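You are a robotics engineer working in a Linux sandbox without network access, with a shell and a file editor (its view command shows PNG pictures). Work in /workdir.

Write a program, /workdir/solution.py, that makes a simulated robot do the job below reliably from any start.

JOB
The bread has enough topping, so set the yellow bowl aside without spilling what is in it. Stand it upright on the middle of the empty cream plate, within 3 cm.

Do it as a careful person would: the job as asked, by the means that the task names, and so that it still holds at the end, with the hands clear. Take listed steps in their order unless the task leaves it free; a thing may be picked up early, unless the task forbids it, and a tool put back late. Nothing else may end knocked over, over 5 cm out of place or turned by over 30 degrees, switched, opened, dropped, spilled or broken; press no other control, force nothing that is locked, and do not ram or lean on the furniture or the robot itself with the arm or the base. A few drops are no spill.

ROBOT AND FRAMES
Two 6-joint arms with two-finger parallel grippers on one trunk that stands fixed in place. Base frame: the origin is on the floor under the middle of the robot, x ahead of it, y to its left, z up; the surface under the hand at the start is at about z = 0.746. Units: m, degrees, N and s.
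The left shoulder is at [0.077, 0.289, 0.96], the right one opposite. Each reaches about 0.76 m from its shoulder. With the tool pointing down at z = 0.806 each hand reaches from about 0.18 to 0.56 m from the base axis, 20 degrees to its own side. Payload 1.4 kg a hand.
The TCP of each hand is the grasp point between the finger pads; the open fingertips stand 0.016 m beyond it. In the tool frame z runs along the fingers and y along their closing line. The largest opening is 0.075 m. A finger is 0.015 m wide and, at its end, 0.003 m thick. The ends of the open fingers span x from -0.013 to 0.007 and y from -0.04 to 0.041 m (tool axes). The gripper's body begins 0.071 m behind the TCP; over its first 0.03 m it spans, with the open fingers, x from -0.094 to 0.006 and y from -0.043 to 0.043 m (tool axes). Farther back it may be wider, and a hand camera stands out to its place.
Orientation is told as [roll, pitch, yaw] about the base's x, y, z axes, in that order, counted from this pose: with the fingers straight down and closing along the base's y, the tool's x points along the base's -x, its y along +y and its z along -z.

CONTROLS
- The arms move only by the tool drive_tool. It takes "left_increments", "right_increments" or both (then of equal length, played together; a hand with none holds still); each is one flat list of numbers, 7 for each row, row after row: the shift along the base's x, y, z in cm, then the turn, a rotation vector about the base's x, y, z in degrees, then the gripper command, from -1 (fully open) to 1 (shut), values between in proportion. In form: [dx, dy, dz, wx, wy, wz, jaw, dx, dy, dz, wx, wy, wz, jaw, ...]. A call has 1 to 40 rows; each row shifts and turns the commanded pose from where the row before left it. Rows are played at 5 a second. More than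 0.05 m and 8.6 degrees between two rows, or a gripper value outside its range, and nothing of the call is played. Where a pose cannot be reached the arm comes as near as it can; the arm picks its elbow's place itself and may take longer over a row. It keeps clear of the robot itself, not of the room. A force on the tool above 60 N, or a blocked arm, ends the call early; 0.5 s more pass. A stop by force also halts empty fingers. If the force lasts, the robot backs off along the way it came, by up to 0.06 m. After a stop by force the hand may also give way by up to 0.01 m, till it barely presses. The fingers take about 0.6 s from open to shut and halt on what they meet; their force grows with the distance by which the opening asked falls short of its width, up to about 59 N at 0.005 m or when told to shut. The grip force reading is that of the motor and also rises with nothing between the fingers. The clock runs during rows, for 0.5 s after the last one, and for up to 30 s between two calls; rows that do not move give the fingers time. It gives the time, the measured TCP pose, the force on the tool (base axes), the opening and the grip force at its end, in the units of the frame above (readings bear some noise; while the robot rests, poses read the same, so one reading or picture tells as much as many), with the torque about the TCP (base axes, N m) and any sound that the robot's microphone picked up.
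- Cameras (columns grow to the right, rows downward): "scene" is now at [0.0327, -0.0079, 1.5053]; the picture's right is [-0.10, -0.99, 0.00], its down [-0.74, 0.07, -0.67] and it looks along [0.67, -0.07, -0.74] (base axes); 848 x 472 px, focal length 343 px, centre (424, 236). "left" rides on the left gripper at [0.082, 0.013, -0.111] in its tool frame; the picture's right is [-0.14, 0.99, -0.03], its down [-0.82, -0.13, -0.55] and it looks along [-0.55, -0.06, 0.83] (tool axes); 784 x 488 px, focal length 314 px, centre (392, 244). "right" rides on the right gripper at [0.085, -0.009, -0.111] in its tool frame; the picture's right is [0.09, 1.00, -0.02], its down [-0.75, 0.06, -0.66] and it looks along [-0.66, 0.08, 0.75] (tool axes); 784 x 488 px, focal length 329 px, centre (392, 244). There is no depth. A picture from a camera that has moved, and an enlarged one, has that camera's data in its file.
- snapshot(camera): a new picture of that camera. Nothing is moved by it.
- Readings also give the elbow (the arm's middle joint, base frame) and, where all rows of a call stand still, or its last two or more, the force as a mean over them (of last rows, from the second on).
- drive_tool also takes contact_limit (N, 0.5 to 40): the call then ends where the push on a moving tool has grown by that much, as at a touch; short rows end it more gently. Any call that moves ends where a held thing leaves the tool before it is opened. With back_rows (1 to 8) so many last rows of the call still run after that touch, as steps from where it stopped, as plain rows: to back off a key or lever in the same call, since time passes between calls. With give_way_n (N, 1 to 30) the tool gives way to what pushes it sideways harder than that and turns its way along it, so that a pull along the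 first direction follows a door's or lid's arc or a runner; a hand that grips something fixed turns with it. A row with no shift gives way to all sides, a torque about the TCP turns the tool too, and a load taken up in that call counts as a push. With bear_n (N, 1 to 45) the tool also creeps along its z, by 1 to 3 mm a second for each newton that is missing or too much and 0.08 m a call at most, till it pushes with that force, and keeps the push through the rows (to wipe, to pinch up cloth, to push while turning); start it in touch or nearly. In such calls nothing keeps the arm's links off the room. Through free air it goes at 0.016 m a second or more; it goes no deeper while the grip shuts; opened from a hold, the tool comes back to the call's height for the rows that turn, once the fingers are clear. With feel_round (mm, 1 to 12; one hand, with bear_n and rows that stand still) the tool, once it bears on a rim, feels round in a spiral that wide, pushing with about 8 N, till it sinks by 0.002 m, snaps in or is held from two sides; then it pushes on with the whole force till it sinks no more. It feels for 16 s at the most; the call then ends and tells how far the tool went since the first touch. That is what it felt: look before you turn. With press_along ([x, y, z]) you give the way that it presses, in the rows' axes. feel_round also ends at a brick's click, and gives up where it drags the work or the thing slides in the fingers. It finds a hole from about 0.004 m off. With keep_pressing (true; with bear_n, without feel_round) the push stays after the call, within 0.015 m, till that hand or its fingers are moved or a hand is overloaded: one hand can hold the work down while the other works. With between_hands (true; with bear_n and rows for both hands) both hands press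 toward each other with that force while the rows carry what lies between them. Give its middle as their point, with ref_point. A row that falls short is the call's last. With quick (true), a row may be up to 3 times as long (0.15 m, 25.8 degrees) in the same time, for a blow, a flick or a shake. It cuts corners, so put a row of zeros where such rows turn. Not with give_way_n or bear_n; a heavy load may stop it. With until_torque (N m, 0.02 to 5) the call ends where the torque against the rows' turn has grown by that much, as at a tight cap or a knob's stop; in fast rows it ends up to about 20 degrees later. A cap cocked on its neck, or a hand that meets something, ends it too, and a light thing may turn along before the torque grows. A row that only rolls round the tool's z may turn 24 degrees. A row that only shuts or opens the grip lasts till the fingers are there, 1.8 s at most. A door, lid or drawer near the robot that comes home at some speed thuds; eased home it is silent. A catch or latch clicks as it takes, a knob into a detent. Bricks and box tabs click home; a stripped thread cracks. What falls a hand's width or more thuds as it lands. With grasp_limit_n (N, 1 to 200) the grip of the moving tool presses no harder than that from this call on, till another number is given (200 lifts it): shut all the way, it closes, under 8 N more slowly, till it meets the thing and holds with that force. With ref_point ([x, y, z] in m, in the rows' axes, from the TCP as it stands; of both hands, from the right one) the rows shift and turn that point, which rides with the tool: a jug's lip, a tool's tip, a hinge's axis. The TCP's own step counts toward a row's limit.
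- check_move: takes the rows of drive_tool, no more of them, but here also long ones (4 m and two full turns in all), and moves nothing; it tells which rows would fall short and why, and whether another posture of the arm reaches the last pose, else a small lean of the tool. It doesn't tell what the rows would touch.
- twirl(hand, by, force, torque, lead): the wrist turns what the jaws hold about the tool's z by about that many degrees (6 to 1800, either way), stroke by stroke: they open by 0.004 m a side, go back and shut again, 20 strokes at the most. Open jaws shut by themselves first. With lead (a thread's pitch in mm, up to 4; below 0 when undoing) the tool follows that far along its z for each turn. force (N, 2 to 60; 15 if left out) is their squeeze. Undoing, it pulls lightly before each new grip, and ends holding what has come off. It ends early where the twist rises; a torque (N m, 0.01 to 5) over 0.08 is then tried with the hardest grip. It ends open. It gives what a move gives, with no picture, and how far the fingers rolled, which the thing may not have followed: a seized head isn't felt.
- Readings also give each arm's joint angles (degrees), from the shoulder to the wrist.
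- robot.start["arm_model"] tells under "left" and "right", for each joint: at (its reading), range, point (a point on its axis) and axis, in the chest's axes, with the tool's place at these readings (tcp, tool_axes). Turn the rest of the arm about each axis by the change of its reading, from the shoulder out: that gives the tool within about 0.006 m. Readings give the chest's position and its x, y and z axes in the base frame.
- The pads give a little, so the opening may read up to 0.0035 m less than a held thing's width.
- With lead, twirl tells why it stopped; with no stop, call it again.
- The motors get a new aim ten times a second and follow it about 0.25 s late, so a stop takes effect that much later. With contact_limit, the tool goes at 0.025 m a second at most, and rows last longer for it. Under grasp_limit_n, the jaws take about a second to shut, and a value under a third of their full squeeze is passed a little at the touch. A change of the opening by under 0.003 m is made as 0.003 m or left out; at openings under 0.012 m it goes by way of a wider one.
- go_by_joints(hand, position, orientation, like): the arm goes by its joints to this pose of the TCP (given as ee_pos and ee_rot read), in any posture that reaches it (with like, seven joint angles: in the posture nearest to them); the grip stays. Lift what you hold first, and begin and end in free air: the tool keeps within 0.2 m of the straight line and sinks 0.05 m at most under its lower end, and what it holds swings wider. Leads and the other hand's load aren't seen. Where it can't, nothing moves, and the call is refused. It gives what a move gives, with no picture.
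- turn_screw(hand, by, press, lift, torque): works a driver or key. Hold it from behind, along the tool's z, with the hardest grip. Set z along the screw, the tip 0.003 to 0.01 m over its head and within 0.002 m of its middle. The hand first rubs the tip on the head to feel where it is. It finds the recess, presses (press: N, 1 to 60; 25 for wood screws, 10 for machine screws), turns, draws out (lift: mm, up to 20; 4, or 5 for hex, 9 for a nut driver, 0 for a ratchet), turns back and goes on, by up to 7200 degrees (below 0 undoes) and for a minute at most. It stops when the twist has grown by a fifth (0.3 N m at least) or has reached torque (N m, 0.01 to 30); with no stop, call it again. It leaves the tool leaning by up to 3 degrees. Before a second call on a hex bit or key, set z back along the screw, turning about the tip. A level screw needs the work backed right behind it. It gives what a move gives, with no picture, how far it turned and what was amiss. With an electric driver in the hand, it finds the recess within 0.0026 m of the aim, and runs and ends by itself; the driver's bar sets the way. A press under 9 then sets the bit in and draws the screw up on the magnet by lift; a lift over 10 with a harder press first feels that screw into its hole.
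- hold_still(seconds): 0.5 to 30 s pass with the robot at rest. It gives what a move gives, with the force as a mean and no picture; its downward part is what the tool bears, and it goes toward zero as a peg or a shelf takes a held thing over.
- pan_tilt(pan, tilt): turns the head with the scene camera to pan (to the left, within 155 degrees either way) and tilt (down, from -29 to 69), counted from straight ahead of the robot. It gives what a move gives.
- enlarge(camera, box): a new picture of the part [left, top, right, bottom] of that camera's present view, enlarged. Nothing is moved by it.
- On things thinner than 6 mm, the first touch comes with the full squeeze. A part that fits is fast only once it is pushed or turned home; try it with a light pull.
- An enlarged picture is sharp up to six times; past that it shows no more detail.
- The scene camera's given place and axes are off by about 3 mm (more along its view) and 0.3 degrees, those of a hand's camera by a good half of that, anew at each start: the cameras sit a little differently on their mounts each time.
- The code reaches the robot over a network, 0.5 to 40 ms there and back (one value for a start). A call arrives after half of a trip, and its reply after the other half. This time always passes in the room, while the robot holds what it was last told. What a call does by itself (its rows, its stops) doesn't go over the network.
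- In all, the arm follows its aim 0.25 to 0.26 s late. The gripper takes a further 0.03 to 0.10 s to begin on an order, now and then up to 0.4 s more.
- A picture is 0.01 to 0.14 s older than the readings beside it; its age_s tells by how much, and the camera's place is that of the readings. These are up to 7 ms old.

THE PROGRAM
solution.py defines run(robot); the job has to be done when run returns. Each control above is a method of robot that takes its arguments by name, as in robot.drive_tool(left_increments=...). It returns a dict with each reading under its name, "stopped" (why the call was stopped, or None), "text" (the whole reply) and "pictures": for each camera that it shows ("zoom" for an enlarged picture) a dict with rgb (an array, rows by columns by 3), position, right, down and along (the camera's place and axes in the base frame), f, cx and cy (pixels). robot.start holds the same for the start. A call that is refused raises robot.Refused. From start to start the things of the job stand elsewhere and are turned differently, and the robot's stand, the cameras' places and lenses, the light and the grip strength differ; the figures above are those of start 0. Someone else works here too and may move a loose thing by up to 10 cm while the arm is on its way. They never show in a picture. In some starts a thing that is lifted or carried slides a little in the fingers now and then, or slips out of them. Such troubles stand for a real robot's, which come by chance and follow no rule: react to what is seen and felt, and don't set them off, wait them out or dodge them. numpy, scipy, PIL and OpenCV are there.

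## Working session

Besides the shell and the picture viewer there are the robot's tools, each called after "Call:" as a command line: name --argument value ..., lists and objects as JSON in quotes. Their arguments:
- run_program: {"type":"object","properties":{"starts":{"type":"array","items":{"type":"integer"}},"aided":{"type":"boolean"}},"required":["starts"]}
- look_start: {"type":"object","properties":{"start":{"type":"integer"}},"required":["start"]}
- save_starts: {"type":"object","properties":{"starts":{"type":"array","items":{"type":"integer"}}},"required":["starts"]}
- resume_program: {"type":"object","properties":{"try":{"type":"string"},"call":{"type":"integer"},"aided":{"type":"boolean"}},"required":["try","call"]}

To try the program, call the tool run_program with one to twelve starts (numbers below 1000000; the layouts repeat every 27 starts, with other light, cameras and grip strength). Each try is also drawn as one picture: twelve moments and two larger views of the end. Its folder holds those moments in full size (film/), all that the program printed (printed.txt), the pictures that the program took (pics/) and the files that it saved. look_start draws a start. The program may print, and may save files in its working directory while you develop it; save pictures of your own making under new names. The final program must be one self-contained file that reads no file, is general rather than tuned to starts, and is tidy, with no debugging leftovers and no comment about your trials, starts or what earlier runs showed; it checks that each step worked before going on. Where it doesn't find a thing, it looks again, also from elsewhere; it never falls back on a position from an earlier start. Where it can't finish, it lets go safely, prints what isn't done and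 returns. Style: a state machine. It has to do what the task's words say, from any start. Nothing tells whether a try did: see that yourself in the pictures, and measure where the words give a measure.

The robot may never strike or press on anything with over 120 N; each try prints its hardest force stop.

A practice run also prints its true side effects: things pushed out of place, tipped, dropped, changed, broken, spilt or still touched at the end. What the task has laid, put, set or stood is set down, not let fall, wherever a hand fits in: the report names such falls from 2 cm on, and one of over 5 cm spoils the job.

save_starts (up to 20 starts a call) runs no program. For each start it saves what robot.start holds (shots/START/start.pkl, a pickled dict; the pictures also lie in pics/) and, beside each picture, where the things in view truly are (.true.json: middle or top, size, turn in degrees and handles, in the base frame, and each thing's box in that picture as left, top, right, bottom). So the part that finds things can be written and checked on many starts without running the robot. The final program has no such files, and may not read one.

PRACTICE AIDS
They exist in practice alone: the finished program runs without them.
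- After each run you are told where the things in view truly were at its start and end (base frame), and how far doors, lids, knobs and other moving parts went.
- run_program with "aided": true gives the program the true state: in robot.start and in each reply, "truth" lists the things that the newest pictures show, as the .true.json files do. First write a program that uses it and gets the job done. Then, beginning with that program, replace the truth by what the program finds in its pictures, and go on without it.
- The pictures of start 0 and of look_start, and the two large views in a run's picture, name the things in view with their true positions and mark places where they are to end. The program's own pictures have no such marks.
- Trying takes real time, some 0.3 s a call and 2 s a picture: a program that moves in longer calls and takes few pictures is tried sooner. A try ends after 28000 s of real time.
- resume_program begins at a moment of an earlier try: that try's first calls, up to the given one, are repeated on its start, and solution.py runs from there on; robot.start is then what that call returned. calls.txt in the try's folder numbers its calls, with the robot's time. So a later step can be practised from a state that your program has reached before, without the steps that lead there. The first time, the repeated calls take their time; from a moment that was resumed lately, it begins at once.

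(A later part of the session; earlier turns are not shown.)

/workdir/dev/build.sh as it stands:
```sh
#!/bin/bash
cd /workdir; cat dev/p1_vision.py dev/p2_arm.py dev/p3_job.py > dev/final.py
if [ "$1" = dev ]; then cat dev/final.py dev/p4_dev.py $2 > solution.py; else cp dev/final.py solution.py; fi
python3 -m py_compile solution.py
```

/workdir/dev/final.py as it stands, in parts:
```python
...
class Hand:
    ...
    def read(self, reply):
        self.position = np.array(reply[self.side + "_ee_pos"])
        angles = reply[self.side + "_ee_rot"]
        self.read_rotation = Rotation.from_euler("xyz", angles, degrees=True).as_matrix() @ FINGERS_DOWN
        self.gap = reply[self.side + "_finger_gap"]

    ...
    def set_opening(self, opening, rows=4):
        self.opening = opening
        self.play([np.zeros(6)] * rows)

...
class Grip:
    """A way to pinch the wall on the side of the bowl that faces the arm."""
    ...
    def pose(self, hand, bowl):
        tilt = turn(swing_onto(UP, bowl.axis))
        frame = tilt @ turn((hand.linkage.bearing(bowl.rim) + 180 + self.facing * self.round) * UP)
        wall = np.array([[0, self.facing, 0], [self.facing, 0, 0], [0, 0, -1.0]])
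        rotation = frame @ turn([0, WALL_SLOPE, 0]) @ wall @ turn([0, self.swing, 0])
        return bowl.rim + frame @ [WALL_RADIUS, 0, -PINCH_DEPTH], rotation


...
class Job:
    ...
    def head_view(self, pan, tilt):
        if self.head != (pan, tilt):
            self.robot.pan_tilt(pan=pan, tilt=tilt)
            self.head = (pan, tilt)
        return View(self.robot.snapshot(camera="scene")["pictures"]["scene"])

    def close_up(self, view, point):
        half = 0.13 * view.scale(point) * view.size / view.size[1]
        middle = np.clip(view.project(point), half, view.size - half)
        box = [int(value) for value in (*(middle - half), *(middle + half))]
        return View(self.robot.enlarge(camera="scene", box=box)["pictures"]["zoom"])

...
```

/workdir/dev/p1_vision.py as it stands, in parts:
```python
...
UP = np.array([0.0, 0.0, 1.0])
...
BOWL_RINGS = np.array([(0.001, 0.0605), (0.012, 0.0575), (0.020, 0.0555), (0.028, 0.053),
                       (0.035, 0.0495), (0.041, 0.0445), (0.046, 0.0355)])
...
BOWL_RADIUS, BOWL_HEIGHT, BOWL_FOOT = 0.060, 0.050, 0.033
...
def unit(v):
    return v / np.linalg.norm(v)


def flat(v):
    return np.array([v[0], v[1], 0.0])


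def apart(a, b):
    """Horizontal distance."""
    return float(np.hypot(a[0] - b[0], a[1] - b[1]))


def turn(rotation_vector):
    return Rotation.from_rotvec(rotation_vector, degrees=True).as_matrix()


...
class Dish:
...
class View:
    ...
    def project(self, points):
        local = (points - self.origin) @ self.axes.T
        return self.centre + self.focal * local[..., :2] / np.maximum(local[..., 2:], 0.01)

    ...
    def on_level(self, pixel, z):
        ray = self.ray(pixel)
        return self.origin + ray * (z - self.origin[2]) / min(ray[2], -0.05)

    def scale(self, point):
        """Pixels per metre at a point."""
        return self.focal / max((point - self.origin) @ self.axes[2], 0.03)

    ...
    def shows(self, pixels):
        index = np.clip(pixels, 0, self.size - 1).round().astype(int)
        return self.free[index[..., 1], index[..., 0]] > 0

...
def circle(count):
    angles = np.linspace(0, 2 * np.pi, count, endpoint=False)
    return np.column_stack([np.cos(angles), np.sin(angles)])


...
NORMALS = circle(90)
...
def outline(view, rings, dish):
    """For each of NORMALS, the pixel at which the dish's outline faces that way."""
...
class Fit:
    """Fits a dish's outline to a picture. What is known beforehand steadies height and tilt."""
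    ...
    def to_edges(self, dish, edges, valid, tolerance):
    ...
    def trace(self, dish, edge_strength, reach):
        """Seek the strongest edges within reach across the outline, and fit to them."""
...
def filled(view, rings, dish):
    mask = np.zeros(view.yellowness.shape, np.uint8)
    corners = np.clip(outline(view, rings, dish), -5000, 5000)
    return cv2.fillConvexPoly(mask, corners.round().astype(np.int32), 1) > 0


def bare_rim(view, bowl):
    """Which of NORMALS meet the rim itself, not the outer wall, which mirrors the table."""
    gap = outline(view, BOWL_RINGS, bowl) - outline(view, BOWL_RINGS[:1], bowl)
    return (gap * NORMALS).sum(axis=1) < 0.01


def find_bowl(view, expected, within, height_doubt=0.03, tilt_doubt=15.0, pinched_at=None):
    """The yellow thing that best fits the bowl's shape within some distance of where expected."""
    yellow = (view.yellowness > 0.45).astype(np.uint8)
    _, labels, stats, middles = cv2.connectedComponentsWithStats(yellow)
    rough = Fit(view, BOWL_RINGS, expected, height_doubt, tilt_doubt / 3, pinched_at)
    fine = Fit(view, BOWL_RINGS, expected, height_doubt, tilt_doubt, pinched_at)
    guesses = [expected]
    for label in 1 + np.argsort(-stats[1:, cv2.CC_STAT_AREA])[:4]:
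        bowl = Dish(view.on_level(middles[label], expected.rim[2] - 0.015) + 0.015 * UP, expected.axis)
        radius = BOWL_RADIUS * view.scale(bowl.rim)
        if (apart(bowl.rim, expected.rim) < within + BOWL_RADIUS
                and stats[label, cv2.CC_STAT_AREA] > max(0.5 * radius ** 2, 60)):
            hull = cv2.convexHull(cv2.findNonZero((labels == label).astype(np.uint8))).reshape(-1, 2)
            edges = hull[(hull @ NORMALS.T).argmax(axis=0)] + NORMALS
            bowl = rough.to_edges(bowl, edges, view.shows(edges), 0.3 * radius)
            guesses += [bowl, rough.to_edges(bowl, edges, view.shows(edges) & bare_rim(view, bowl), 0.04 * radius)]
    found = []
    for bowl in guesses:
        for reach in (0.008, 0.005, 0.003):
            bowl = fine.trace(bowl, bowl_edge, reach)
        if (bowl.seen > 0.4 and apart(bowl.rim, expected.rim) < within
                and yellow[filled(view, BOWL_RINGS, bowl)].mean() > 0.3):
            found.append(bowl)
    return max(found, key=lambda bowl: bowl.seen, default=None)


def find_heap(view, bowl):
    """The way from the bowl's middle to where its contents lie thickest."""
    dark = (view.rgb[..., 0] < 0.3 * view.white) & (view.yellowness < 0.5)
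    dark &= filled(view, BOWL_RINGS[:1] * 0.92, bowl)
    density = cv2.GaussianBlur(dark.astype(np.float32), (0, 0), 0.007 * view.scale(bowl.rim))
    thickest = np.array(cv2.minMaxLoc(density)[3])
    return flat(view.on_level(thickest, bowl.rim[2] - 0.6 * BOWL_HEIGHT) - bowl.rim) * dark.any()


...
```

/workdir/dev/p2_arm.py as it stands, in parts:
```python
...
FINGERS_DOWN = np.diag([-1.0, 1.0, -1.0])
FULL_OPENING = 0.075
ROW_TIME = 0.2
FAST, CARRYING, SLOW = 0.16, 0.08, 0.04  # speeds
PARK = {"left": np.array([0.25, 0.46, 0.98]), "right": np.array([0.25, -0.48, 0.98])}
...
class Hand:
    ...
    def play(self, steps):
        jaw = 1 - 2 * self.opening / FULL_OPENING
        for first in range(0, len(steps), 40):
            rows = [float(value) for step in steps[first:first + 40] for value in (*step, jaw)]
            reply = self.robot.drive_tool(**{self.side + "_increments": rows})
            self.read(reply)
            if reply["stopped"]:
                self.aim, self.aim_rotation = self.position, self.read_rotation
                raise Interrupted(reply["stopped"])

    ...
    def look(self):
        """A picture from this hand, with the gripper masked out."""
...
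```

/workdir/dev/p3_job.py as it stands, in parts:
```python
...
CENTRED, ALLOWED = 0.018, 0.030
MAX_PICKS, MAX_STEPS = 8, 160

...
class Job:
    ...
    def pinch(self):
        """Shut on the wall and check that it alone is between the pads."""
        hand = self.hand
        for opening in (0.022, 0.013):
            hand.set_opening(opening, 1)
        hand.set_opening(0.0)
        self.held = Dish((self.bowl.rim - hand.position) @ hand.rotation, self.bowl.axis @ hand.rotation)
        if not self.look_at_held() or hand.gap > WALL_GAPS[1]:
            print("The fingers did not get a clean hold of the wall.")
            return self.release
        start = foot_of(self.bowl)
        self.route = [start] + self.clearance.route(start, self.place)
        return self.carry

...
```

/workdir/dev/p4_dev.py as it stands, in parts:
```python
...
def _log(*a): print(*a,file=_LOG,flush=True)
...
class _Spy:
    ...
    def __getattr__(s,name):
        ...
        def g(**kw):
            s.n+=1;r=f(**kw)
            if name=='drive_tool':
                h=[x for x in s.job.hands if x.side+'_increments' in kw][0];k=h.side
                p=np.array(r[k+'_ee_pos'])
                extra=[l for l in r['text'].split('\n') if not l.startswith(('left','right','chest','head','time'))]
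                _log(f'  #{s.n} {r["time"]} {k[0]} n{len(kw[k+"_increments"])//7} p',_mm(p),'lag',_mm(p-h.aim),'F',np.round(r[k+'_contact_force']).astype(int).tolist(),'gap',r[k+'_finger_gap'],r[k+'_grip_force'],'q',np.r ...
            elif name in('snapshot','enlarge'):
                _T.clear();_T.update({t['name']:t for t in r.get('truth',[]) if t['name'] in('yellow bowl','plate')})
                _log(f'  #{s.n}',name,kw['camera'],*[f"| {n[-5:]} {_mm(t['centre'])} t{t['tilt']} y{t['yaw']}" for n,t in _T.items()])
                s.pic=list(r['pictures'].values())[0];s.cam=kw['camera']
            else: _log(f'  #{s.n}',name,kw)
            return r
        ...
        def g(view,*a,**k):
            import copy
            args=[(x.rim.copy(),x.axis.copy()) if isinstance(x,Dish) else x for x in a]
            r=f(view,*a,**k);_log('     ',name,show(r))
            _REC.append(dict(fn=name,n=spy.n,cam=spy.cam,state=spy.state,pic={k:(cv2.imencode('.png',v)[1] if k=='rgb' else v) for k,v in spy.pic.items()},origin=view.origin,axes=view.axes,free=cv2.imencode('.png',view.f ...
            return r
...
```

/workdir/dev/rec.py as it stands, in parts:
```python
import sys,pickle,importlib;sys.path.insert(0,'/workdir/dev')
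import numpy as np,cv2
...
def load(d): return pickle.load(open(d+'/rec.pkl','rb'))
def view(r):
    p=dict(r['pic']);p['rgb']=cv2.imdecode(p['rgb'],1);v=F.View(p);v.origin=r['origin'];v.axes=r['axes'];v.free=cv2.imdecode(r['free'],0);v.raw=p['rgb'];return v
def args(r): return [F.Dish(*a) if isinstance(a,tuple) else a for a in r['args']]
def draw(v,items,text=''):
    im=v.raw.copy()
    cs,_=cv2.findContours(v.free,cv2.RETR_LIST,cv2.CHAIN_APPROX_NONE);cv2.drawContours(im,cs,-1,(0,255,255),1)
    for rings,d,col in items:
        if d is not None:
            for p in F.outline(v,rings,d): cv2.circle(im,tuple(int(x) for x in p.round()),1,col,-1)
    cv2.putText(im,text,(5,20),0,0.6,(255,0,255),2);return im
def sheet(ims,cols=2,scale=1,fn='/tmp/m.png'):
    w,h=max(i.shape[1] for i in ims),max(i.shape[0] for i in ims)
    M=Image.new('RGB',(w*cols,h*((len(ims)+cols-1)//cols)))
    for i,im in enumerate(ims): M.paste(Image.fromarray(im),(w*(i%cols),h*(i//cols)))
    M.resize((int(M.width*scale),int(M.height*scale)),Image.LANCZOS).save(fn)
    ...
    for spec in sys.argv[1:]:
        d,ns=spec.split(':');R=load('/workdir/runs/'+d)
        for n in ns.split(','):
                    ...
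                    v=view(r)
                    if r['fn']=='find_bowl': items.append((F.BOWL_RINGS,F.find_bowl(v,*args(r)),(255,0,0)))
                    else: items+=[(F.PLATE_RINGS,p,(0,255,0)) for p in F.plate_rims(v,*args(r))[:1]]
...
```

View /tmp/m.png

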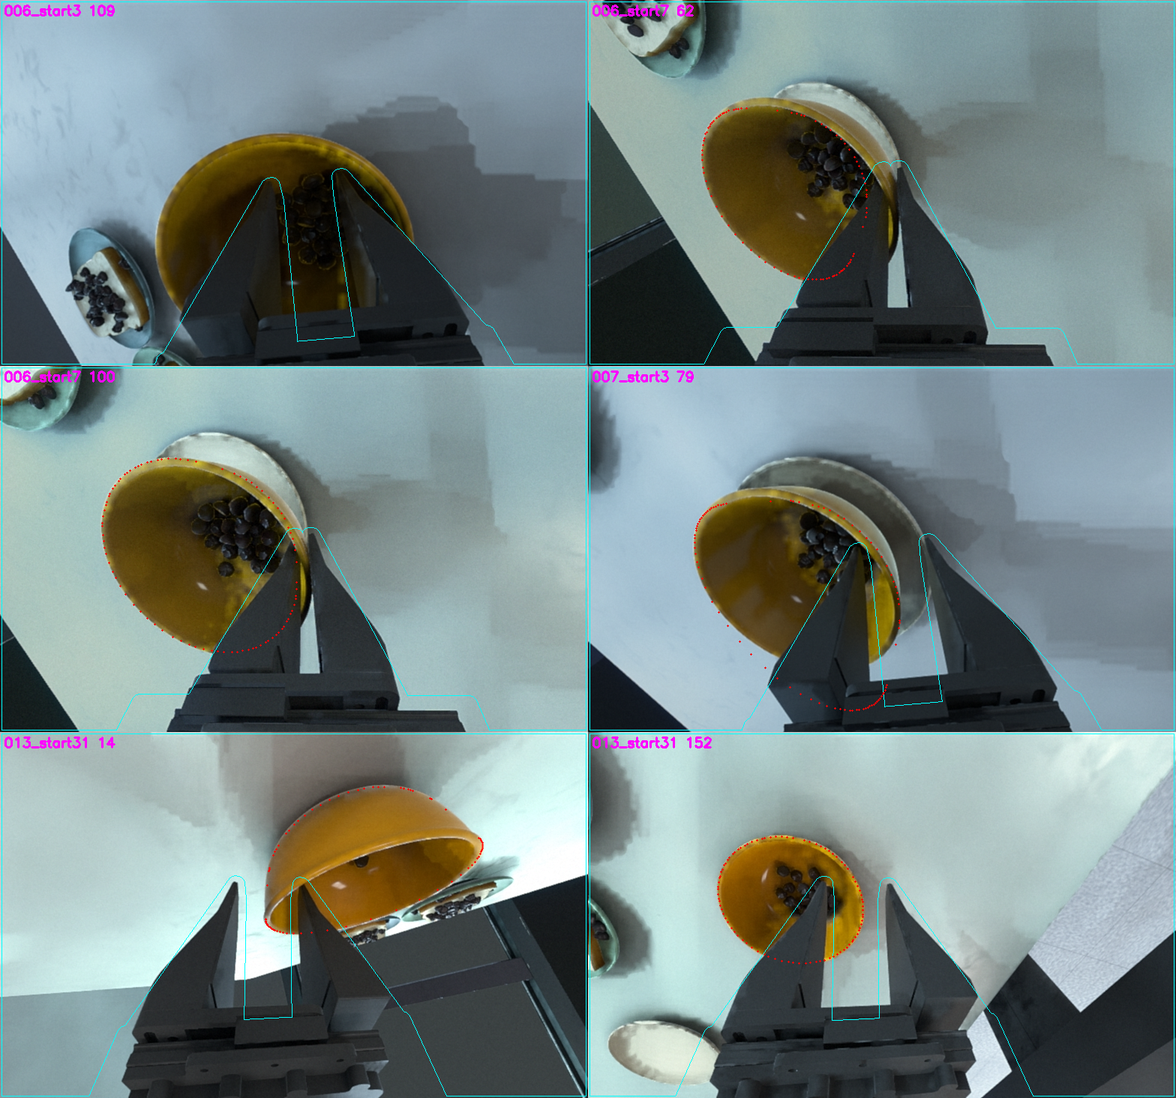

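```bash
cd /workdir && cat > dev/dbgfit.py <<'E'
import sys;sys.path.insert(0,'/workdir/dev')
from rec import *
ims=[]
for spec in sys.argv[1:]:
    d,n=spec.split(':');r=[r for r in load('/workdir/runs/'+d) if r['n']==int(n) and r['fn']=='find_bowl'][0]
    v=view(r);orig=F.Fit.to_edges
    def te(self,dish,edges,valid,tol):
        f=orig(self,dish,edges,valid,tol)
        im=draw(v,[(F.BOWL_RINGS,dish,(0,0,255)),(F.BOWL_RINGS,f,(255,0,0))],'')
        for p in edges[valid]: cv2.circle(im,tuple(int(x) for x in p),2,(0,255,0),-1)
        c=v.project(args(r)[0].rim).astype(int);x0=max(c[0]-200,0);y0=max(c[1]-190,0)
        im=np.ascontiguousarray(im[y0:y0+380,x0:x0+400]);cv2.putText(im,f'tol {tol:.1f} s{f.seen:.2f} t{f.tilt:.0f}',(5,20),0,0.6,(255,0,255),2);ims.append(im);return f
    F.Fit.to_edges=te;F.find_bowl(v,*args(r));F.Fit.to_edges=orig
sheet(ims[:16],4,0.75)
E
python3 dev/dbgfit.py 007_start3:79
```

```text
(no output)
```

View /tmp/m.png

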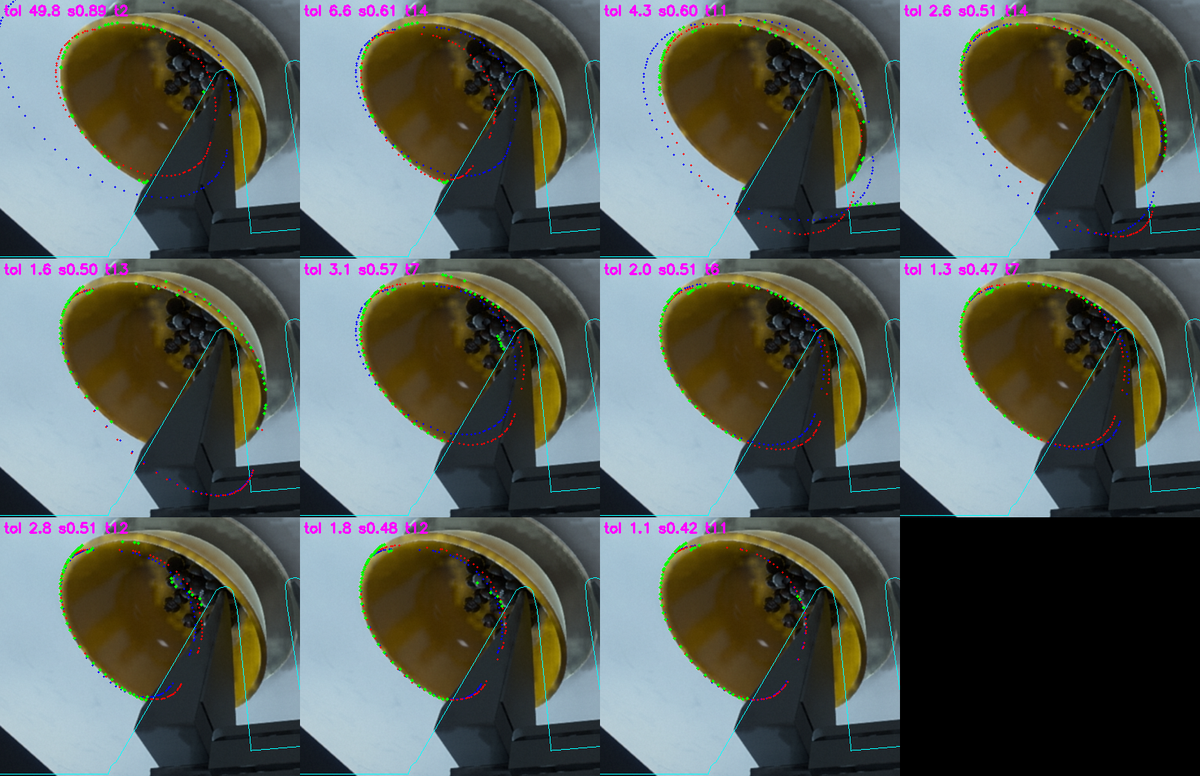

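```bash
cd /workdir && python3 - <<'E'
s=open('dev/p1_vision.py').read()
a=s.index('def find_bowl(');b=s.index('def find_heap(')
s=s[:a]+'''def largest_patches(mask):
    """Pixels of the largest patches, and of the two largest together, as a finger may part them."""
    _, labels, stats, _ = cv2.connectedComponentsWithStats(mask.astype(np.uint8))
    order = 1 + np.argsort(-stats[1:, cv2.CC_STAT_AREA])[:4]
    patches = [np.argwhere(labels == label)[:, ::-1].astype(np.int32) for label in order]
    return patches + [np.vstack(patches[:2])] if len(patches) > 1 else patches


def find_bowl(view, expected, within, height_doubt=0.03, tilt_doubt=15.0, pinched_at=None):
    """The yellow thing that best fits the bowl's shape within some distance of where expected."""
    yellow = view.yellowness > 0.45
    rough = Fit(view, BOWL_RINGS, expected, height_doubt, tilt_doubt / 3, pinched_at)
    fine = Fit(view, BOWL_RINGS, expected, height_doubt, tilt_doubt, pinched_at)
    guesses, found = [expected], []
    for patch in largest_patches(yellow):
        bowl = Dish(view.on_level(patch.mean(axis=0), expected.rim[2] - 0.015) + 0.015 * UP, expected.axis)
        radius = BOWL_RADIUS * view.scale(bowl.rim)
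        if apart(bowl.rim, expected.rim) < within + BOWL_RADIUS and len(patch) > max(0.5 * radius ** 2, 60):
            hull = cv2.convexHull(patch).reshape(-1, 2)
            edges = hull[(hull @ NORMALS.T).argmax(axis=0)] + NORMALS
            showing = view.shows(edges)
            for tolerance in (0.3, 0.1):
                bowl = rough.to_edges(bowl, edges, showing, tolerance * radius)
            guesses += [bowl, rough.to_edges(bowl, edges, showing & bare_rim(view, bowl), 0.04 * radius)]
    for bowl in guesses:
        for reach in (0.008, 0.005, 0.003):
            bowl = fine.trace(bowl, bowl_edge, reach)
        if (bowl.seen > 0.4 and apart(bowl.rim, expected.rim) < within
                and yellow[filled(view, BOWL_RINGS, bowl)].mean() > 0.3):
            found.append(bowl)
    return max(found, key=lambda bowl: bowl.seen, default=None)


'''+s[b:]
open('dev/p1_vision.py','w').write(s)
E
dev/build.sh dev; OMP_NUM_THREADS=1 python3 dev/evalbowl.py '00[567]*' '013*'; python3 dev/dbgfit.py 013_start0:40
```

```text
hand 219 none 1 err pct [ 6.2  9.3 25.1 31.9] seen/showing [0.68 0.82 0.98] time 0.26
    006_start3 109 withdraw None
    006_start3 119 approach ([-4.0, -15.0, 2.0], 8.3, [0.84, 0.84])
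    006_start7 58 carry ([19.0, -2.0, -11.0], -3.4, [0.59, 0.68])
    006_start7 60 carry ([20.0, -1.0, -12.0], -4.1, [0.57, 0.68])
    006_start7 62 carry ([22.0, 3.0, -13.0], -3.4, [0.57, 0.68])
    006_start7 63 align ([22.0, 3.0, -13.0], -2.6, [0.56, 0.68])
    006_start7 65 lower ([29.0, 3.0, -14.0], -4.9, [0.52, 0.69])
    006_start7 97 pinch ([12.0, 3.0, -7.0], -1.5, [0.66, 0.67])
    006_start7 100 carry ([13.0, 3.0, -7.0], -2.8, [0.64, 0.67])
    006_start7 102 carry ([12.0, 1.0, -8.0], -3.0, [0.66, 0.67])
    006_start7 103 align ([12.0, 1.0, -8.0], -3.1, [0.66, 0.67])
    013_start0 40 withdraw ([11.0, 4.0, -8.0], 7.5, [0.67, 0.96])
    013_start31 14 approach ([0.0, 3.0, 7.0], 0.8, [0.68, 0.96])
    013_start31 34 withdraw ([5.0, 5.0, 5.0], 1.7, [0.64, 0.94])
    013_start31 152 approach ([7.0, 10.0, 9.0], 6.5, [0.86, 0.86])
    013_start31 188 approach ([1.0, 11.0, 11.0], 4.9, [0.96, 0.96])
zoom 44 none 0 err pct [3.1 5.4 7.6 8.6] seen/showing [0.72 0.77 0.87] time 0.25
wide 44 none 0 err pct [41.8 54.4 55.8 55.9] seen/showing [0.78 0.84 0.97] time 0.19
```

```bash
cd /workdir && cat > /tmp/cal.py <<'E'
import sys;sys.path.insert(0,'/workdir/dev')
from rec import *
from scipy.optimize import least_squares
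data=[]
for d,ns in (('013_start31',[9,11,14,18,46,49,53,85,191,194,198]),('013_start0',[16,22,196,199,203,206])):
    for r in load('/workdir/runs/'+d):
        if r['n'] in ns and r['fn']=='find_bowl':
            v=view(r);b=F.find_bowl(v,*args(r));got={}
            orig=F.Fit.to_edges
            F.Fit.to_edges=lambda s,dish,e,val,t:got.update(e=e,val=val)
            F.Fit(v,F.BOWL_RINGS,b,1,1).trace(b,F.bowl_edge,0.004);F.Fit.to_edges=orig
            data.append((v,b,got['e'],got['val']))
depths=np.array([0.001,0.004,0.012,0.020,0.028,0.035,0.041,0.046,0.050]);r0=np.array([60.5,60,57.5,55.5,53,49.5,44.5,35.5,28])
def res(x):
    rings=np.column_stack([depths,np.append(60.5,x[:8])/1000]);out=[(x[:8]-r0[1:])/3]
    for i,(v,b,e,val) in enumerate(data):
        p=x[8+5*i:13+5*i];t=F.Dish(b.rim+p[:3]/1000,F.unit(b.axis+np.radians(F.flat(p[3:]))))
        out+=[((F.outline(v,rings,t)-e)*F.NORMALS).sum(1)[val],p/4]
    return np.concatenate(out)
s=least_squares(res,np.append(r0[1:],np.zeros(5*len(data))),loss='cauchy',f_scale=1.5,max_nfev=25)
print(s.x[:8].round(1));print(s.x[8:].reshape(-1,5).round(1))
rings=np.column_stack([depths,np.append(60.5,s.x[:8])/1000]);ims=[]
for i in (2,14):
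    v,b,e,val=data[i];p=s.x[8+5*i:13+5*i];t=F.Dish(b.rim+p[:3]/1000,F.unit(b.axis+np.radians(F.flat(p[3:]))))
    im=cv2.resize(v.raw,None,fx=2,fy=2,interpolation=cv2.INTER_CUBIC)
    for P,c in((F.outline(v,F.BOWL_RINGS,b),(255,0,0)),(F.outline(v,rings,t),(0,0,255)),(e[val],(0,255,0))):
        for q in P: cv2.circle(im,tuple((q*2+.5).round().astype(int).tolist()),1,c,-1)
    ims.append(im[80:600,660:1400])
sheet(ims,2,1)
E
python3 /tmp/cal.py
```

```text
[59.9 57.5 55.8 53.3 49.9 44.2 35.5 28. ]
[[ 0.3 -0.1  0.2  0.3 -0. ]
 [ 0.3  0.   0.1  0.2  0. ]
 [ 0.  -0.  -0.1 -0.2 -0.1]
 [ 0.5  0.1 -0.3 -0.4 -0.2]
 [ 0.3  0.   0.   0.2  0. ]
 [ 0.4  0.1  0.   0.   0.1]
 [ 0.5  0.1 -0.3 -0.2 -0. ]
 [ 0.3  0.   0.1  0.2  0.1]
 [ 0.3  0.1  0.1  0.1  0.1]
 [-0.2 -0.3  0.1  0.1 -0.2]
 [ 0.6  0.4 -0.7 -0.1 -0.6]
 [-0.4 -0.2  0.1  0.  -0.1]
 [ 0.6  0.2 -0.5 -0.5 -0.3]
 [ 0.4  0.3 -0.1 -0.   0.1]
 [ 0.3  0.2  0.2 -0.1  0.4]
 [ 0.8  0.6 -0.9 -0.4 -0.7]
 [ 0.4  0.3 -0.4 -0.3 -0.2]]
```

View /tmp/m.png

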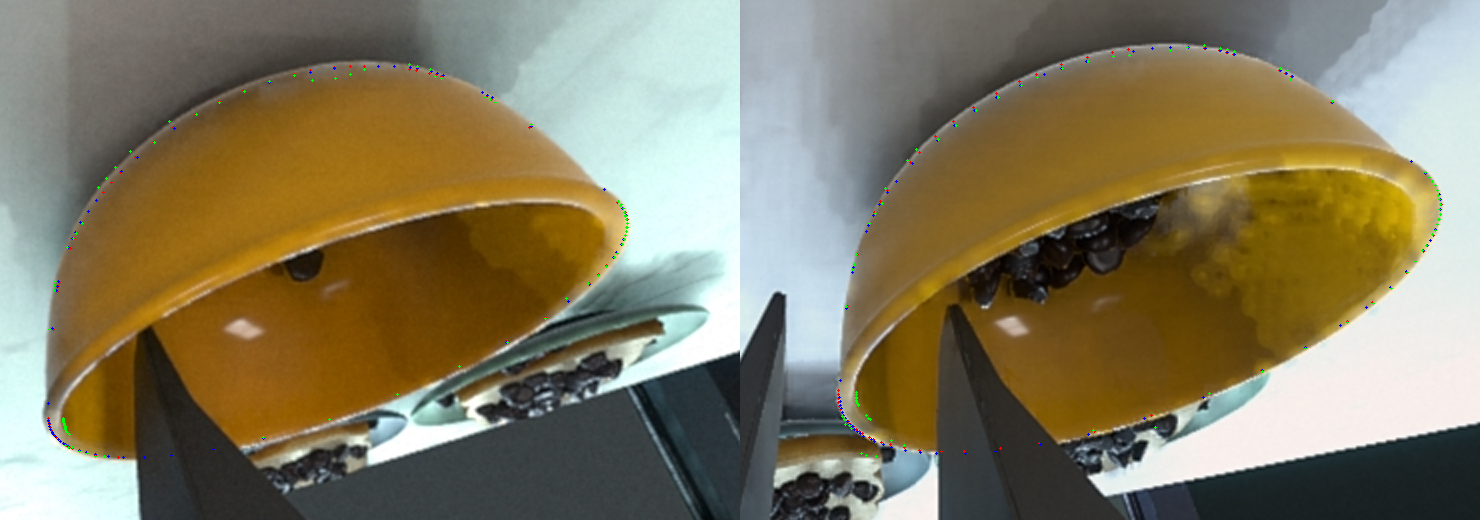

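```bash
cd /workdir && python3 - <<'E'
s=open('dev/p2_arm.py').read()
s=s.replace('''reply = self.robot.drive_tool(**{self.side + "_increments": rows})''','''reply = self.robot.drive_tool(**{self.side + "_increments": rows}, grasp_limit_n=SQUEEZE)''')
s=s.replace("FULL_OPENING = 0.075\n","FULL_OPENING = 0.075\nSQUEEZE = 20  # N\n")
open('dev/p2_arm.py','w').write(s)
s=open('dev/p4_dev.py').read()
s=s.replace('''                s.pic=list(''','''                if 'yellow bowl' in _T and kw['camera']!='scene':
                    b=_T['yellow bowl'];Rz=turn(b['yaw']*UP)
                    C=np.array([[*((np.array(t['centre'])-b['centre'])@Rz*1000),t['yaw']-b['yaw']] for t in r['truth'] if 'chip' in t['name'] and apart(t['centre'],b['centre'])<0.058]).reshape(-1,4)
                    if len(C) and len(s.chips):
                        D=C[:,None]-s.chips[None];same=((np.linalg.norm(D[...,:3],axis=2)<3.5)&(np.abs((D[...,3]+180)%360-180)<12)).any(1)
                        _log(f'      chips same {same.sum()}/{len(C)}')
                    s.chips=np.vstack([C,s.chips])[:60]
                s.pic=list(''').replace('s.n=0;','s.n=0;s.chips=np.zeros((0,4));')
open('dev/p4_dev.py','w').write(s)
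E
cat > dev/hook_force.py <<'E'

def _hook(job,spy):
    todo=[12,20,30,200,12,20,30,200]
    wd=job.withdraw
    def plan():
        global SQUEEZE
        spy.state='plan'
        if not todo: return None
        SQUEEZE=todo.pop(0)
        job.hand=job.hands[1]
        if not job.picks:
            view=job.head_view(*job.head);job.heap=find_heap(job.close_up(view,job.bowl.rim),job.bowl);job.home=job.bowl.rim.copy()
        job.picks=1
        def away(g): return -unit(flat(g.pose(job.hand,job.bowl)[0]-job.bowl.rim))@unit(job.heap)
        job.grip=max((Grip(-15,-50,f) for f in (1,-1)),key=away)
        job.place,job.to_plate=flat(job.home)-[0.03*(len(todo)%2),0,0]+job.table*UP,False
        _log('PLAN',job.grip,SQUEEZE,np.degrees(np.arccos(-away(job.grip))))
        return job.approach
    job.plan=plan
    def withdraw():
        wd();job.bowl=find_bowl(job.hand.look(),job.bowl,0.1);job.bowl.axis=UP
        return plan
    job.withdraw=withdraw
E
dev/build.sh dev dev/hook_force.py
cat > dev/sumforce.py <<'E'
import sys,re
for d in sys.argv[1:]:
    L=open(f'/workdir/runs/{d}/log.txt').read().split('\n');st='';last=''
    print('\n==',d,end='')
    for i,l in enumerate(L):
        if re.match(r'^[A-Z_]+$',l): st=l
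        if l.startswith('PLAN Grip') or l.startswith('   PLAN'): print('\n'+l.split(')')[1][:8],end=': ')
        if ' gap ' in l: g=l.split(' gap ')[1].split();last=f'g{float(g[0])*1000:.1f} {float(g[1]):.0f}N'
        if 'heard' in l: print('HEARD',l.split()[0],end=' ')
        if 'snapshot' in l and '|' in l: tilt=l.split('|')[1].split()[-2]
        if 'chips same' in l and st!='APPROACH': print(st[0],l.split()[-1],tilt,end=' ')
        if 'HELD' in l: print(last,'d'+l.split()[-1],end=' | ')
E
```

```text
(no output)
```

Call:
run_program --starts '[29,33,36]' --aided true

```text
start 29: the program ran to its end; ended at 258 s after 256 calls; force stops 0; side effects: none; picture: runs/014_start29/film.png
truly, at the start (base frame, m): yellow bowl middle [0.523, -0.219, 0.766], turned -74.0 degrees; plate middle [0.571, 0.198, 0.751], turned 83.0 degrees; chocolate chip middle [0.49, -0.239, 0.758], turned -111.0 degrees; chocolate chip middle [0.502, -0.246, 0.764], turned -10.0 degrees; chocolate chip middle [0.497, -0.235, 0.755], turned -3.0 degrees; chocolate chip middle [0.506, -0.237, 0.76], turned 82.0 degrees; chocolate chip middle [0.494, -0.216, 0.751], turned -35.0 degrees; chocolate chip middle [0.496, -0.227, 0.751], turned -170.0 degrees; chocolate chip middle [0.502, -0.249, 0.754], turned 106.0 degrees; chocolate chip middle [0.503, -0.209, 0.751], turned -9.0 degrees; chocolate chip middle [0.512, -0.19, 0.752], turned -18.0 degrees; chocolate chip middle [0.516, -0.232, 0.751], turned -16.0 degrees; chocolate chip middle [0.52, -0.243, 0.753], turned 171.0 degrees; chocolate chip middle [0.519, -0.219, 0.751], turned -163.0 degrees; chocolate chip middle [0.524, -0.252, 0.751], turned -6.0 degrees; chocolate chip middle [0.528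, -0.201, 0.75], turned -74.0 degrees
truly, at the end (base frame, m): yellow bowl middle [0.516, -0.221, 0.766], turned -34.0 degrees; plate middle [0.571, 0.198, 0.751], turned 83.0 degrees; chocolate chip middle [0.494, -0.203, 0.75], turned -6.0 degrees; chocolate chip middle [0.51, -0.206, 0.75], turned -7.0 degrees; chocolate chip middle [0.5, -0.223, 0.751], turned 75.0 degrees; chocolate chip middle [0.496, -0.235, 0.751], turned 66.0 degrees; chocolate chip middle [0.513, -0.218, 0.751], turned -89.0 degrees; chocolate chip middle [0.508, -0.231, 0.75], turned -99.0 degrees; chocolate chip middle [0.526, -0.208, 0.751], turned -59.0 degrees; chocolate chip middle [0.501, -0.246, 0.75], turned -143.0 degrees; chocolate chip middle [0.52, -0.228, 0.751], turned -23.0 degrees; chocolate chip middle [0.526, -0.219, 0.75], turned -1.0 degrees; chocolate chip middle [0.515, -0.241, 0.751], turned 123.0 degrees; chocolate chip middle [0.522, -0.238, 0.75], turned -131.0 degrees; chocolate chip middle [0.529, -0.23, 0.75], turned 142.0 degrees; chocolate chip middle [0.54, -0.213, 0.751], turned -6.0 degrees
The bowl stands 41.9 cm from the plate's middle.

start 33: the program ran to its end; ended at 251 s after 259 calls; force stops 0; side effects: chip bowl was pushed out of place; chip bowl was pushed out of place; chip bowl was pushed out of place; chip bowl was pushed out of place; picture: runs/014_start33/film.png
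truly, at the start (base frame, m): yellow bowl middle [0.535, -0.277, 0.772], turned 151.0 degrees; plate middle [0.599, 0.022, 0.757], turned -177.0 degrees; chocolate chip middle [0.511, -0.254, 0.757], turned -140.0 degrees; chocolate chip middle [0.53, -0.242, 0.77], turned -144.0 degrees; chocolate chip middle [0.516, -0.266, 0.757], turned 113.0 degrees; chocolate chip middle [0.52, -0.257, 0.759], turned 37.0 degrees; chocolate chip middle [0.534, -0.251, 0.766], turned -52.0 degrees; chocolate chip middle [0.522, -0.247, 0.757], turned 72.0 degrees; chocolate chip middle [0.528, -0.24, 0.76], turned -28.0 degrees; chocolate chip middle [0.526, -0.292, 0.757], turned 92.0 degrees; chocolate chip middle [0.527, -0.279, 0.756], turned 148.0 degrees; chocolate chip middle [0.53, -0.263, 0.757], turned -151.0 degrees; chocolate chip middle [0.531, -0.254, 0.756], turned 111.0 degrees; chocolate chip middle [0.538, -0.274, 0.757], turned 63.0 degrees; chocolate chip middle [0.544, -0.239, 0.764], turned 114.0 degrees; chocolate chip middle [0.545, -0.293, 0.756], turned 151.0 degrees
truly, at the end (base frame, m): yellow bowl middle [0.538, -0.279, 0.772], turned 112.0 degrees; plate middle [0.599, 0.022, 0.757], turned -177.0 degrees; chocolate chip middle [0.521, -0.304, 0.756], turned -102.0 degrees; chocolate chip middle [0.532, -0.294, 0.756], turned 150.0 degrees; chocolate chip middle [0.525, -0.277, 0.756], turned -8.0 degrees; chocolate chip middle [0.535, -0.284, 0.756], turned -42.0 degrees; chocolate chip middle [0.52, -0.264, 0.757], turned 82.0 degrees; chocolate chip middle [0.546, -0.289, 0.756], turned 47.0 degrees; chocolate chip middle [0.535, -0.27, 0.756], turned 106.0 degrees; chocolate chip middle [0.531, -0.258, 0.756], turned -93.0 degrees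; chocolate chip middle [0.56, -0.292, 0.757], turned 42.0 degrees; chocolate chip middle [0.547, -0.272, 0.757], turned -175.0 degrees; chocolate chip middle [0.559, -0.281, 0.757], turned 17.0 degrees; chocolate chip middle [0.545, -0.258, 0.756], turned -113.0 degrees; chocolate chip middle [0.561, -0.27, 0.757], turned 149.0 degrees; chocolate chip middle [0.557, -0.263, 0.757], turned -133.0 degrees
The bowl stands 30.5 cm from the plate's middle.

start 36: the program ran to its end; ended at 259 s after 268 calls; force stops 0; side effects: none; picture: runs/014_start36/film.png
truly, at the start (base frame, m): yellow bowl middle [0.576, -0.148, 0.776], turned 138.0 degrees; plate middle [0.511, 0.203, 0.761], turned 53.0 degrees; chocolate chip middle [0.711, 0.02, 0.778], turned -159.0 degrees; chocolate chip middle [0.722, 0.02, 0.78], turned -140.0 degrees; chocolate chip middle [0.726, 0.028, 0.779], turned 124.0 degrees; chocolate chip middle [0.739, 0.062, 0.766], turned 134.0 degrees; chocolate chip middle [0.598, -0.146, 0.761], turned -157.0 degrees; chocolate chip middle [0.742, 0.037, 0.778], turned 104.0 degrees; chocolate chip middle [0.735, 0.018, 0.778], turned 148.0 degrees; chocolate chip middle [0.582, -0.166, 0.761], turned 138.0 degrees
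truly, at the end (base frame, m): yellow bowl middle [0.578, -0.148, 0.776], turned 117.0 degrees; plate middle [0.511, 0.203, 0.761], turned 53.0 degrees; chocolate chip middle [0.585, -0.176, 0.761], turned 137.0 degrees; chocolate chip middle [0.56, -0.158, 0.761], turned 29.0 degrees; chocolate chip middle [0.578, -0.166, 0.761], turned 97.0 degrees; chocolate chip middle [0.568, -0.15, 0.761], turned 90.0 degrees; chocolate chip middle [0.582, -0.151, 0.761], turned 10.0 degrees; chocolate chip middle [0.594, -0.16, 0.761], turned 148.0 degrees; chocolate chip middle [0.576, -0.142, 0.761], turned -125.0 degrees; chocolate chip middle [0.592, -0.151, 0.761], turned -52.0 degrees; chocolate chip middle [0.566, -0.138, 0.761], turned 57.0 degrees; chocolate chip middle [0.587, -0.141, 0.763], turned -169.0 degrees; chocolate chip middle [0.565, -0.13, 0.763], turned -1.0 degrees; chocolate chip middle [0.576, -0.134, 0.761], turned 83.0 degrees; chocolate chip middle [0.603, -0.154, 0.761], turned 163.0 degrees; chocolate chip middle [0.587, -0.132, 0.761], turned -13.0 degrees
The bowl stands 35.7 cm from the plate's middle.
```

```bash
cd /workdir && python3 dev/sumforce.py $(ls runs | grep ^014)
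```

```text
== 014_start29
 12 88.5: P 2/14 t2 g4.6 20N d9.1 | C 14/14 t2 g4.6 20N d8.8 | C 14/14 t2 g4.6 20N d8.8 | L 14/14 t0 g4.6 20N d9.1 | W 14/14 t0 W 14/14 t0 
 20 87.9: P 8/14 t1 g4.9 18N d8.8 | C 14/14 t2 g4.9 18N d8.8 | C 14/14 t0 g4.9 18N d9.4 | L 14/14 t1 g4.9 18N d8.6 | W 14/14 t0 W 14/14 t0 
 30 88.7: P 9/14 t1 g4.4 30N d9.6 | C 14/14 t1 g4.4 30N d8.7 | C 14/14 t2 g4.4 30N d9.9 | L 14/14 t1 g4.4 30N d9.3 | W 14/14 t0 W 14/14 t0 
 200 87.: P 5/14 t3 g3.2 58N d7.4 | C 14/14 t2 g3.1 58N d5.6 | C 14/14 t2 g3.1 58N d8.6 | L 14/14 t0 g3.1 58N d7.3 | W 14/14 t0 W 14/14 t0 
 12 88.5: P 12/14 t2 g4.7 12N d9.2 | C 14/14 t1 g4.7 13N d8.5 | C 14/14 t2 g4.7 12N d8.7 | L 14/14 t0 g4.7 12N d9.4 | W 14/14 t0 W 14/14 t0 
 20 87.9: P 12/14 t1 g4.9 20N d9.1 | C 14/14 t2 g4.9 20N d9.4 | C 14/14 t0 g4.9 20N d10.1 | L 14/14 t0 g4.9 20N d9.5 | W 14/14 t0 W 14/14 t0 
 30 88.4: P 13/14 t1 g4.6 32N d10.3 | C 14/14 t3 g4.4 31N d8.0 | C 14/14 t2 g4.4 32N d10.8 | L 14/14 t0 g4.4 31N d10.0 | W 14/14 t0 W 13/14 t0 
 200 88.: P 10/14 t2 g3.4 58N d8.8 | C 14/14 t2 g3.4 58N d9.0 | C 12/14 t1 g3.4 58N d9.4 | L 14/14 t0 g3.4 58N d9.1 | W 14/14 t0 W 14/14 t0 
== 014_start33
 12 126.: P 3/14 t2 g4.2 19N d6.6 | C 14/14 t2 g4.2 18N d8.3 | C 14/14 t1 g4.2 18N d7.9 | L 14/14 t0 g4.2 19N d6.5 | W 14/14 t0 W 14/14 t0 
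 20 126.: P 9/14 t3 g3.8 19N d7.2 | C 14/14 t3 g3.8 19N d9.2 | C 14/14 t0 g3.8 18N d9.0 | L 14/14 t0 g3.8 18N d8.0 | W 14/14 t0 W 14/14 t0 
 30 126.: P 7/14 t2 g4.6 28N d8.9 | C 14/14 t2 g4.6 28N d10.0 | C 14/14 t1 g4.5 29N d10.0 | L 14/14 t0 g4.5 28N d8.3 | W 13/14 t0 W 14/14 t0 
 200 126: P 11/14 t1 g4.3 53N d7.3 | HEARD #114 C 1/14 t1 g4.2 53N d6.7 | C 10/14 t0 g4.2 53N d6.7 | L 14/14 t1 g4.2 53N d4.7 | W 14/14 t0 W 14/14 t0 
 12 126.: P 8/14 t1 g4.2 15N d8.5 | C 14/14 t2 g4.2 15N d9.6 | C 14/14 t1 g4.2 14N d10.0 | L 14/14 t1 g4.2 15N d8.0 | W 14/14 t0 W 14/14 t0 
 20 126.: P 7/14 t2 g3.7 23N d7.8 | C 14/14 t2 g3.7 22N d9.0 | C 14/14 t0 g3.7 22N d8.5 | L 14/14 t0 g3.7 22N d8.2 | W 14/14 t0 W 14/14 t0 
 30 126.: P 12/14 t2 g4.2 32N d6.5 | C 14/14 t2 g4.2 32N d8.2 | C 14/14 t1 g4.2 32N d8.1 | L 14/14 t1 g4.2 32N d5.9 | W 14/14 t0 W 14/14 t0 
 200 126: P 10/14 t2 g4.5 53N d8.0 | C 14/14 t2 g4.5 53N d9.6 | C 14/14 t0 g4.5 53N d8.7 | L 14/14 t0 g4.5 53N d8.2 | W 14/14 t0 W 14/14 t0 
== 014_start36
 12 142.: P 5/14 t1 g5.0 14N d11.2 | C 14/14 t2 g5.0 14N d10.6 | C 14/14 t2 g5.0 15N d12.2 | L 14/14 t0 g5.0 14N d11.8 | W 14/14 t0 W 14/14 t0 
 20 143.: P 14/14 t1 g4.7 25N d9.3 | C 14/14 t2 g4.7 24N d11.2 | C 14/14 t1 g4.7 24N d11.8 | L 14/14 t1 g4.7 25N d9.0 | W 14/14 t0 W 14/14 t0 
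 30 142.: P 8/14 t1 g4.7 31N d11.3 | C 14/14 t1 g4.7 31N d11.0 | C 13/14 t1 g4.7 31N d11.5 | L 14/14 t1 g4.7 31N d10.9 | W 14/14 t0 W 14/14 t0 
 200 143: P 14/14 t1 g4.1 60N d9.7 | C 14/14 t2 g4.1 60N d11.2 | C 14/14 t0 g4.1 60N d11.6 | L 14/14 t1 g4.1 60N d9.2 | W 14/14 t0 W 14/14 t0 
 12 142.: P 14/14 t0 g4.9 13N d10.6 | C 14/14 t3 g4.9 13N d12.9 | C 14/14 t1 g4.9 13N d12.3 | L 14/14 t0 g4.9 13N d11.4 | W 14/14 t0 W 14/14 t0 
 20 143.: P 14/14 t1 g4.1 19N d9.4 | C 14/14 t2 g4.1 19N d10.9 | C 14/14 t0 g4.1 19N d13.1 | L 14/14 t1 g4.1 19N d9.3 | W 14/14 t0 W 14/14 t0 
 30 142.: P 14/14 t1 g4.7 31N d14.1 | C 14/14 t2 g4.7 30N d15.1 | C 14/14 t1 g4.7 30N d14.6 | L 14/14 t1 g4.7 31N d13.5 | W 14/14 t0 W 13/14 t0 
 200 143: P 14/14 t1 g4.0 60N d8.3 | C 14/14 t2 g4.0 61N d10.1 | C 14/14 t0 g4.0 60N d10.6 | L 14/14 t1 g4.0 60N d7.5 | W 13/14 t0 W 14/14 t0 
```

```bash
cd /workdir && python3 - <<'E'
s=open('dev/p3_job.py').read()
s=s.replace('''        for opening in (0.022, 0.013):
            hand.set_opening(opening, 1)
        hand.set_opening(0.0)
''','''        for opening in CLOSING[:-1]:
            hand.set_opening(opening, 1)
        hand.set_opening(CLOSING[-1])
''').replace("MAX_PICKS, MAX","CLOSING = (0.022, 0.013, 0)\nMAX_PICKS, MAX")
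open('dev/p3_job.py','w').write(s)
s=open('dev/hook_force.py').read()
s=s.replace("todo=[12,20,30,200,12,20,30,200]","A=(.028,.021,.015,.011);todo=[(200,A+(.007,.0035)),(12,A+(.007,.002)),(7,A+(.007,0)),(200,A+(.007,.0025)),(12,A+(.007,0))]*2").replace("global SQUEEZE","global SQUEEZE,CLOSING").replace("SQUEEZE=todo.pop(0)","SQUEEZE,CLOSING=todo.pop(0)").replace("job.grip,SQUEEZE,","job.grip,SQUEEZE,CLOSING[-1]*1000,")
open('dev/hook_force.py','w').write(s)
E
dev/build.sh dev dev/hook_force.py
```

```text
(no output)
```

Call:
run_program --starts '[33,36]' --aided true

```text
start 33: the program ran to its end; ended at 347 s after 367 calls; force stops 0; side effects: chip bowl was pushed out of place; chip bowl was pushed out of place; chip bowl was pushed out of place; picture: runs/015_start33/film.png
truly, at the start (base frame, m): yellow bowl middle [0.535, -0.277, 0.772], turned 151.0 degrees; plate middle [0.599, 0.022, 0.757], turned -177.0 degrees; chocolate chip middle [0.511, -0.254, 0.757], turned -140.0 degrees; chocolate chip middle [0.53, -0.242, 0.77], turned -144.0 degrees; chocolate chip middle [0.516, -0.266, 0.757], turned 113.0 degrees; chocolate chip middle [0.52, -0.257, 0.759], turned 37.0 degrees; chocolate chip middle [0.534, -0.251, 0.766], turned -52.0 degrees; chocolate chip middle [0.522, -0.247, 0.757], turned 72.0 degrees; chocolate chip middle [0.528, -0.24, 0.76], turned -28.0 degrees; chocolate chip middle [0.526, -0.292, 0.757], turned 92.0 degrees; chocolate chip middle [0.527, -0.279, 0.756], turned 148.0 degrees; chocolate chip middle [0.53, -0.263, 0.757], turned -151.0 degrees; chocolate chip middle [0.531, -0.254, 0.756], turned 111.0 degrees; chocolate chip middle [0.538, -0.274, 0.757], turned 63.0 degrees; chocolate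 chip middle [0.544, -0.239, 0.764], turned 114.0 degrees; chocolate chip middle [0.545, -0.293, 0.756], turned 151.0 degrees
truly, at the end (base frame, m): yellow bowl middle [0.54, -0.278, 0.772], turned 112.0 degrees; plate middle [0.599, 0.022, 0.757], turned -177.0 degrees; chocolate chip middle [0.503, -0.335, 0.751], turned 139.0 degrees; chocolate chip middle [0.532, -0.283, 0.756], turned -98.0 degrees; chocolate chip middle [0.545, -0.302, 0.756], turned 148.0 degrees; chocolate chip middle [0.528, -0.274, 0.756], turned 171.0 degrees; chocolate chip middle [0.521, -0.263, 0.756], turned -43.0 degrees; chocolate chip middle [0.537, -0.266, 0.757], turned -124.0 degrees; chocolate chip middle [0.553, -0.289, 0.756], turned 108.0 degrees; chocolate chip middle [0.528, -0.255, 0.757], turned -65.0 degrees; chocolate chip middle [0.56, -0.296, 0.756], turned -83.0 degrees; chocolate chip middle [0.549, -0.263, 0.756], turned 176.0 degrees; chocolate chip middle [0.556, -0.272, 0.756], turned 70.0 degrees; chocolate chip middle [0.542, -0.253, 0.756], turned 162.0 degrees; chocolate chip middle [0.558, -0.255, 0.757], turned -90.0 degrees; chocolate chip middle [0.562, -0.263, 0.757], turned -137.0 degrees
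The bowl stands 30.5 cm from the plate's middle.
A move ended early: stopped in row 6 (right hand): the held thing left the tool; the commanded pose is now the measured one

start 36: the program ran to its end; ended at 349 s after 370 calls; force stops 0; side effects: none; picture: runs/015_start36/film.png
truly, at the start (base frame, m): yellow bowl middle [0.576, -0.148, 0.776], turned 138.0 degrees; plate middle [0.511, 0.203, 0.761], turned 53.0 degrees; chocolate chip middle [0.711, 0.02, 0.778], turned -159.0 degrees; chocolate chip middle [0.722, 0.02, 0.78], turned -140.0 degrees; chocolate chip middle [0.726, 0.028, 0.779], turned 124.0 degrees; chocolate chip middle [0.739, 0.062, 0.766], turned 134.0 degrees; chocolate chip middle [0.598, -0.146, 0.761], turned -157.0 degrees; chocolate chip middle [0.742, 0.037, 0.778], turned 104.0 degrees; chocolate chip middle [0.735, 0.018, 0.778], turned 148.0 degrees; chocolate chip middle [0.582, -0.166, 0.761], turned 138.0 degrees
truly, at the end (base frame, m): yellow bowl middle [0.578, -0.147, 0.776], turned 94.0 degrees; plate middle [0.511, 0.203, 0.761], turned 53.0 degrees; chocolate chip middle [0.583, -0.172, 0.761], turned 149.0 degrees; chocolate chip middle [0.573, -0.163, 0.761], turned 70.0 degrees; chocolate chip middle [0.557, -0.145, 0.761], turned 10.0 degrees; chocolate chip middle [0.592, -0.159, 0.761], turned 111.0 degrees; chocolate chip middle [0.579, -0.147, 0.761], turned -15.0 degrees; chocolate chip middle [0.568, -0.141, 0.761], turned 76.0 degrees; chocolate chip middle [0.59, -0.146, 0.761], turned 139.0 degrees; chocolate chip middle [0.602, -0.16, 0.761], turned 130.0 degrees; chocolate chip middle [0.579, -0.136, 0.761], turned 113.0 degrees; chocolate chip middle [0.6,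 -0.149, 0.761], turned 6.0 degrees; chocolate chip middle [0.588, -0.136, 0.761], turned 9.0 degrees; chocolate chip middle [0.569, -0.129, 0.761], turned 68.0 degrees; chocolate chip middle [0.598, -0.138, 0.761], turned 4.0 degrees; chocolate chip middle [0.608, -0.142, 0.761], turned 166.0 degrees
The bowl stands 35.7 cm from the plate's middle.
```

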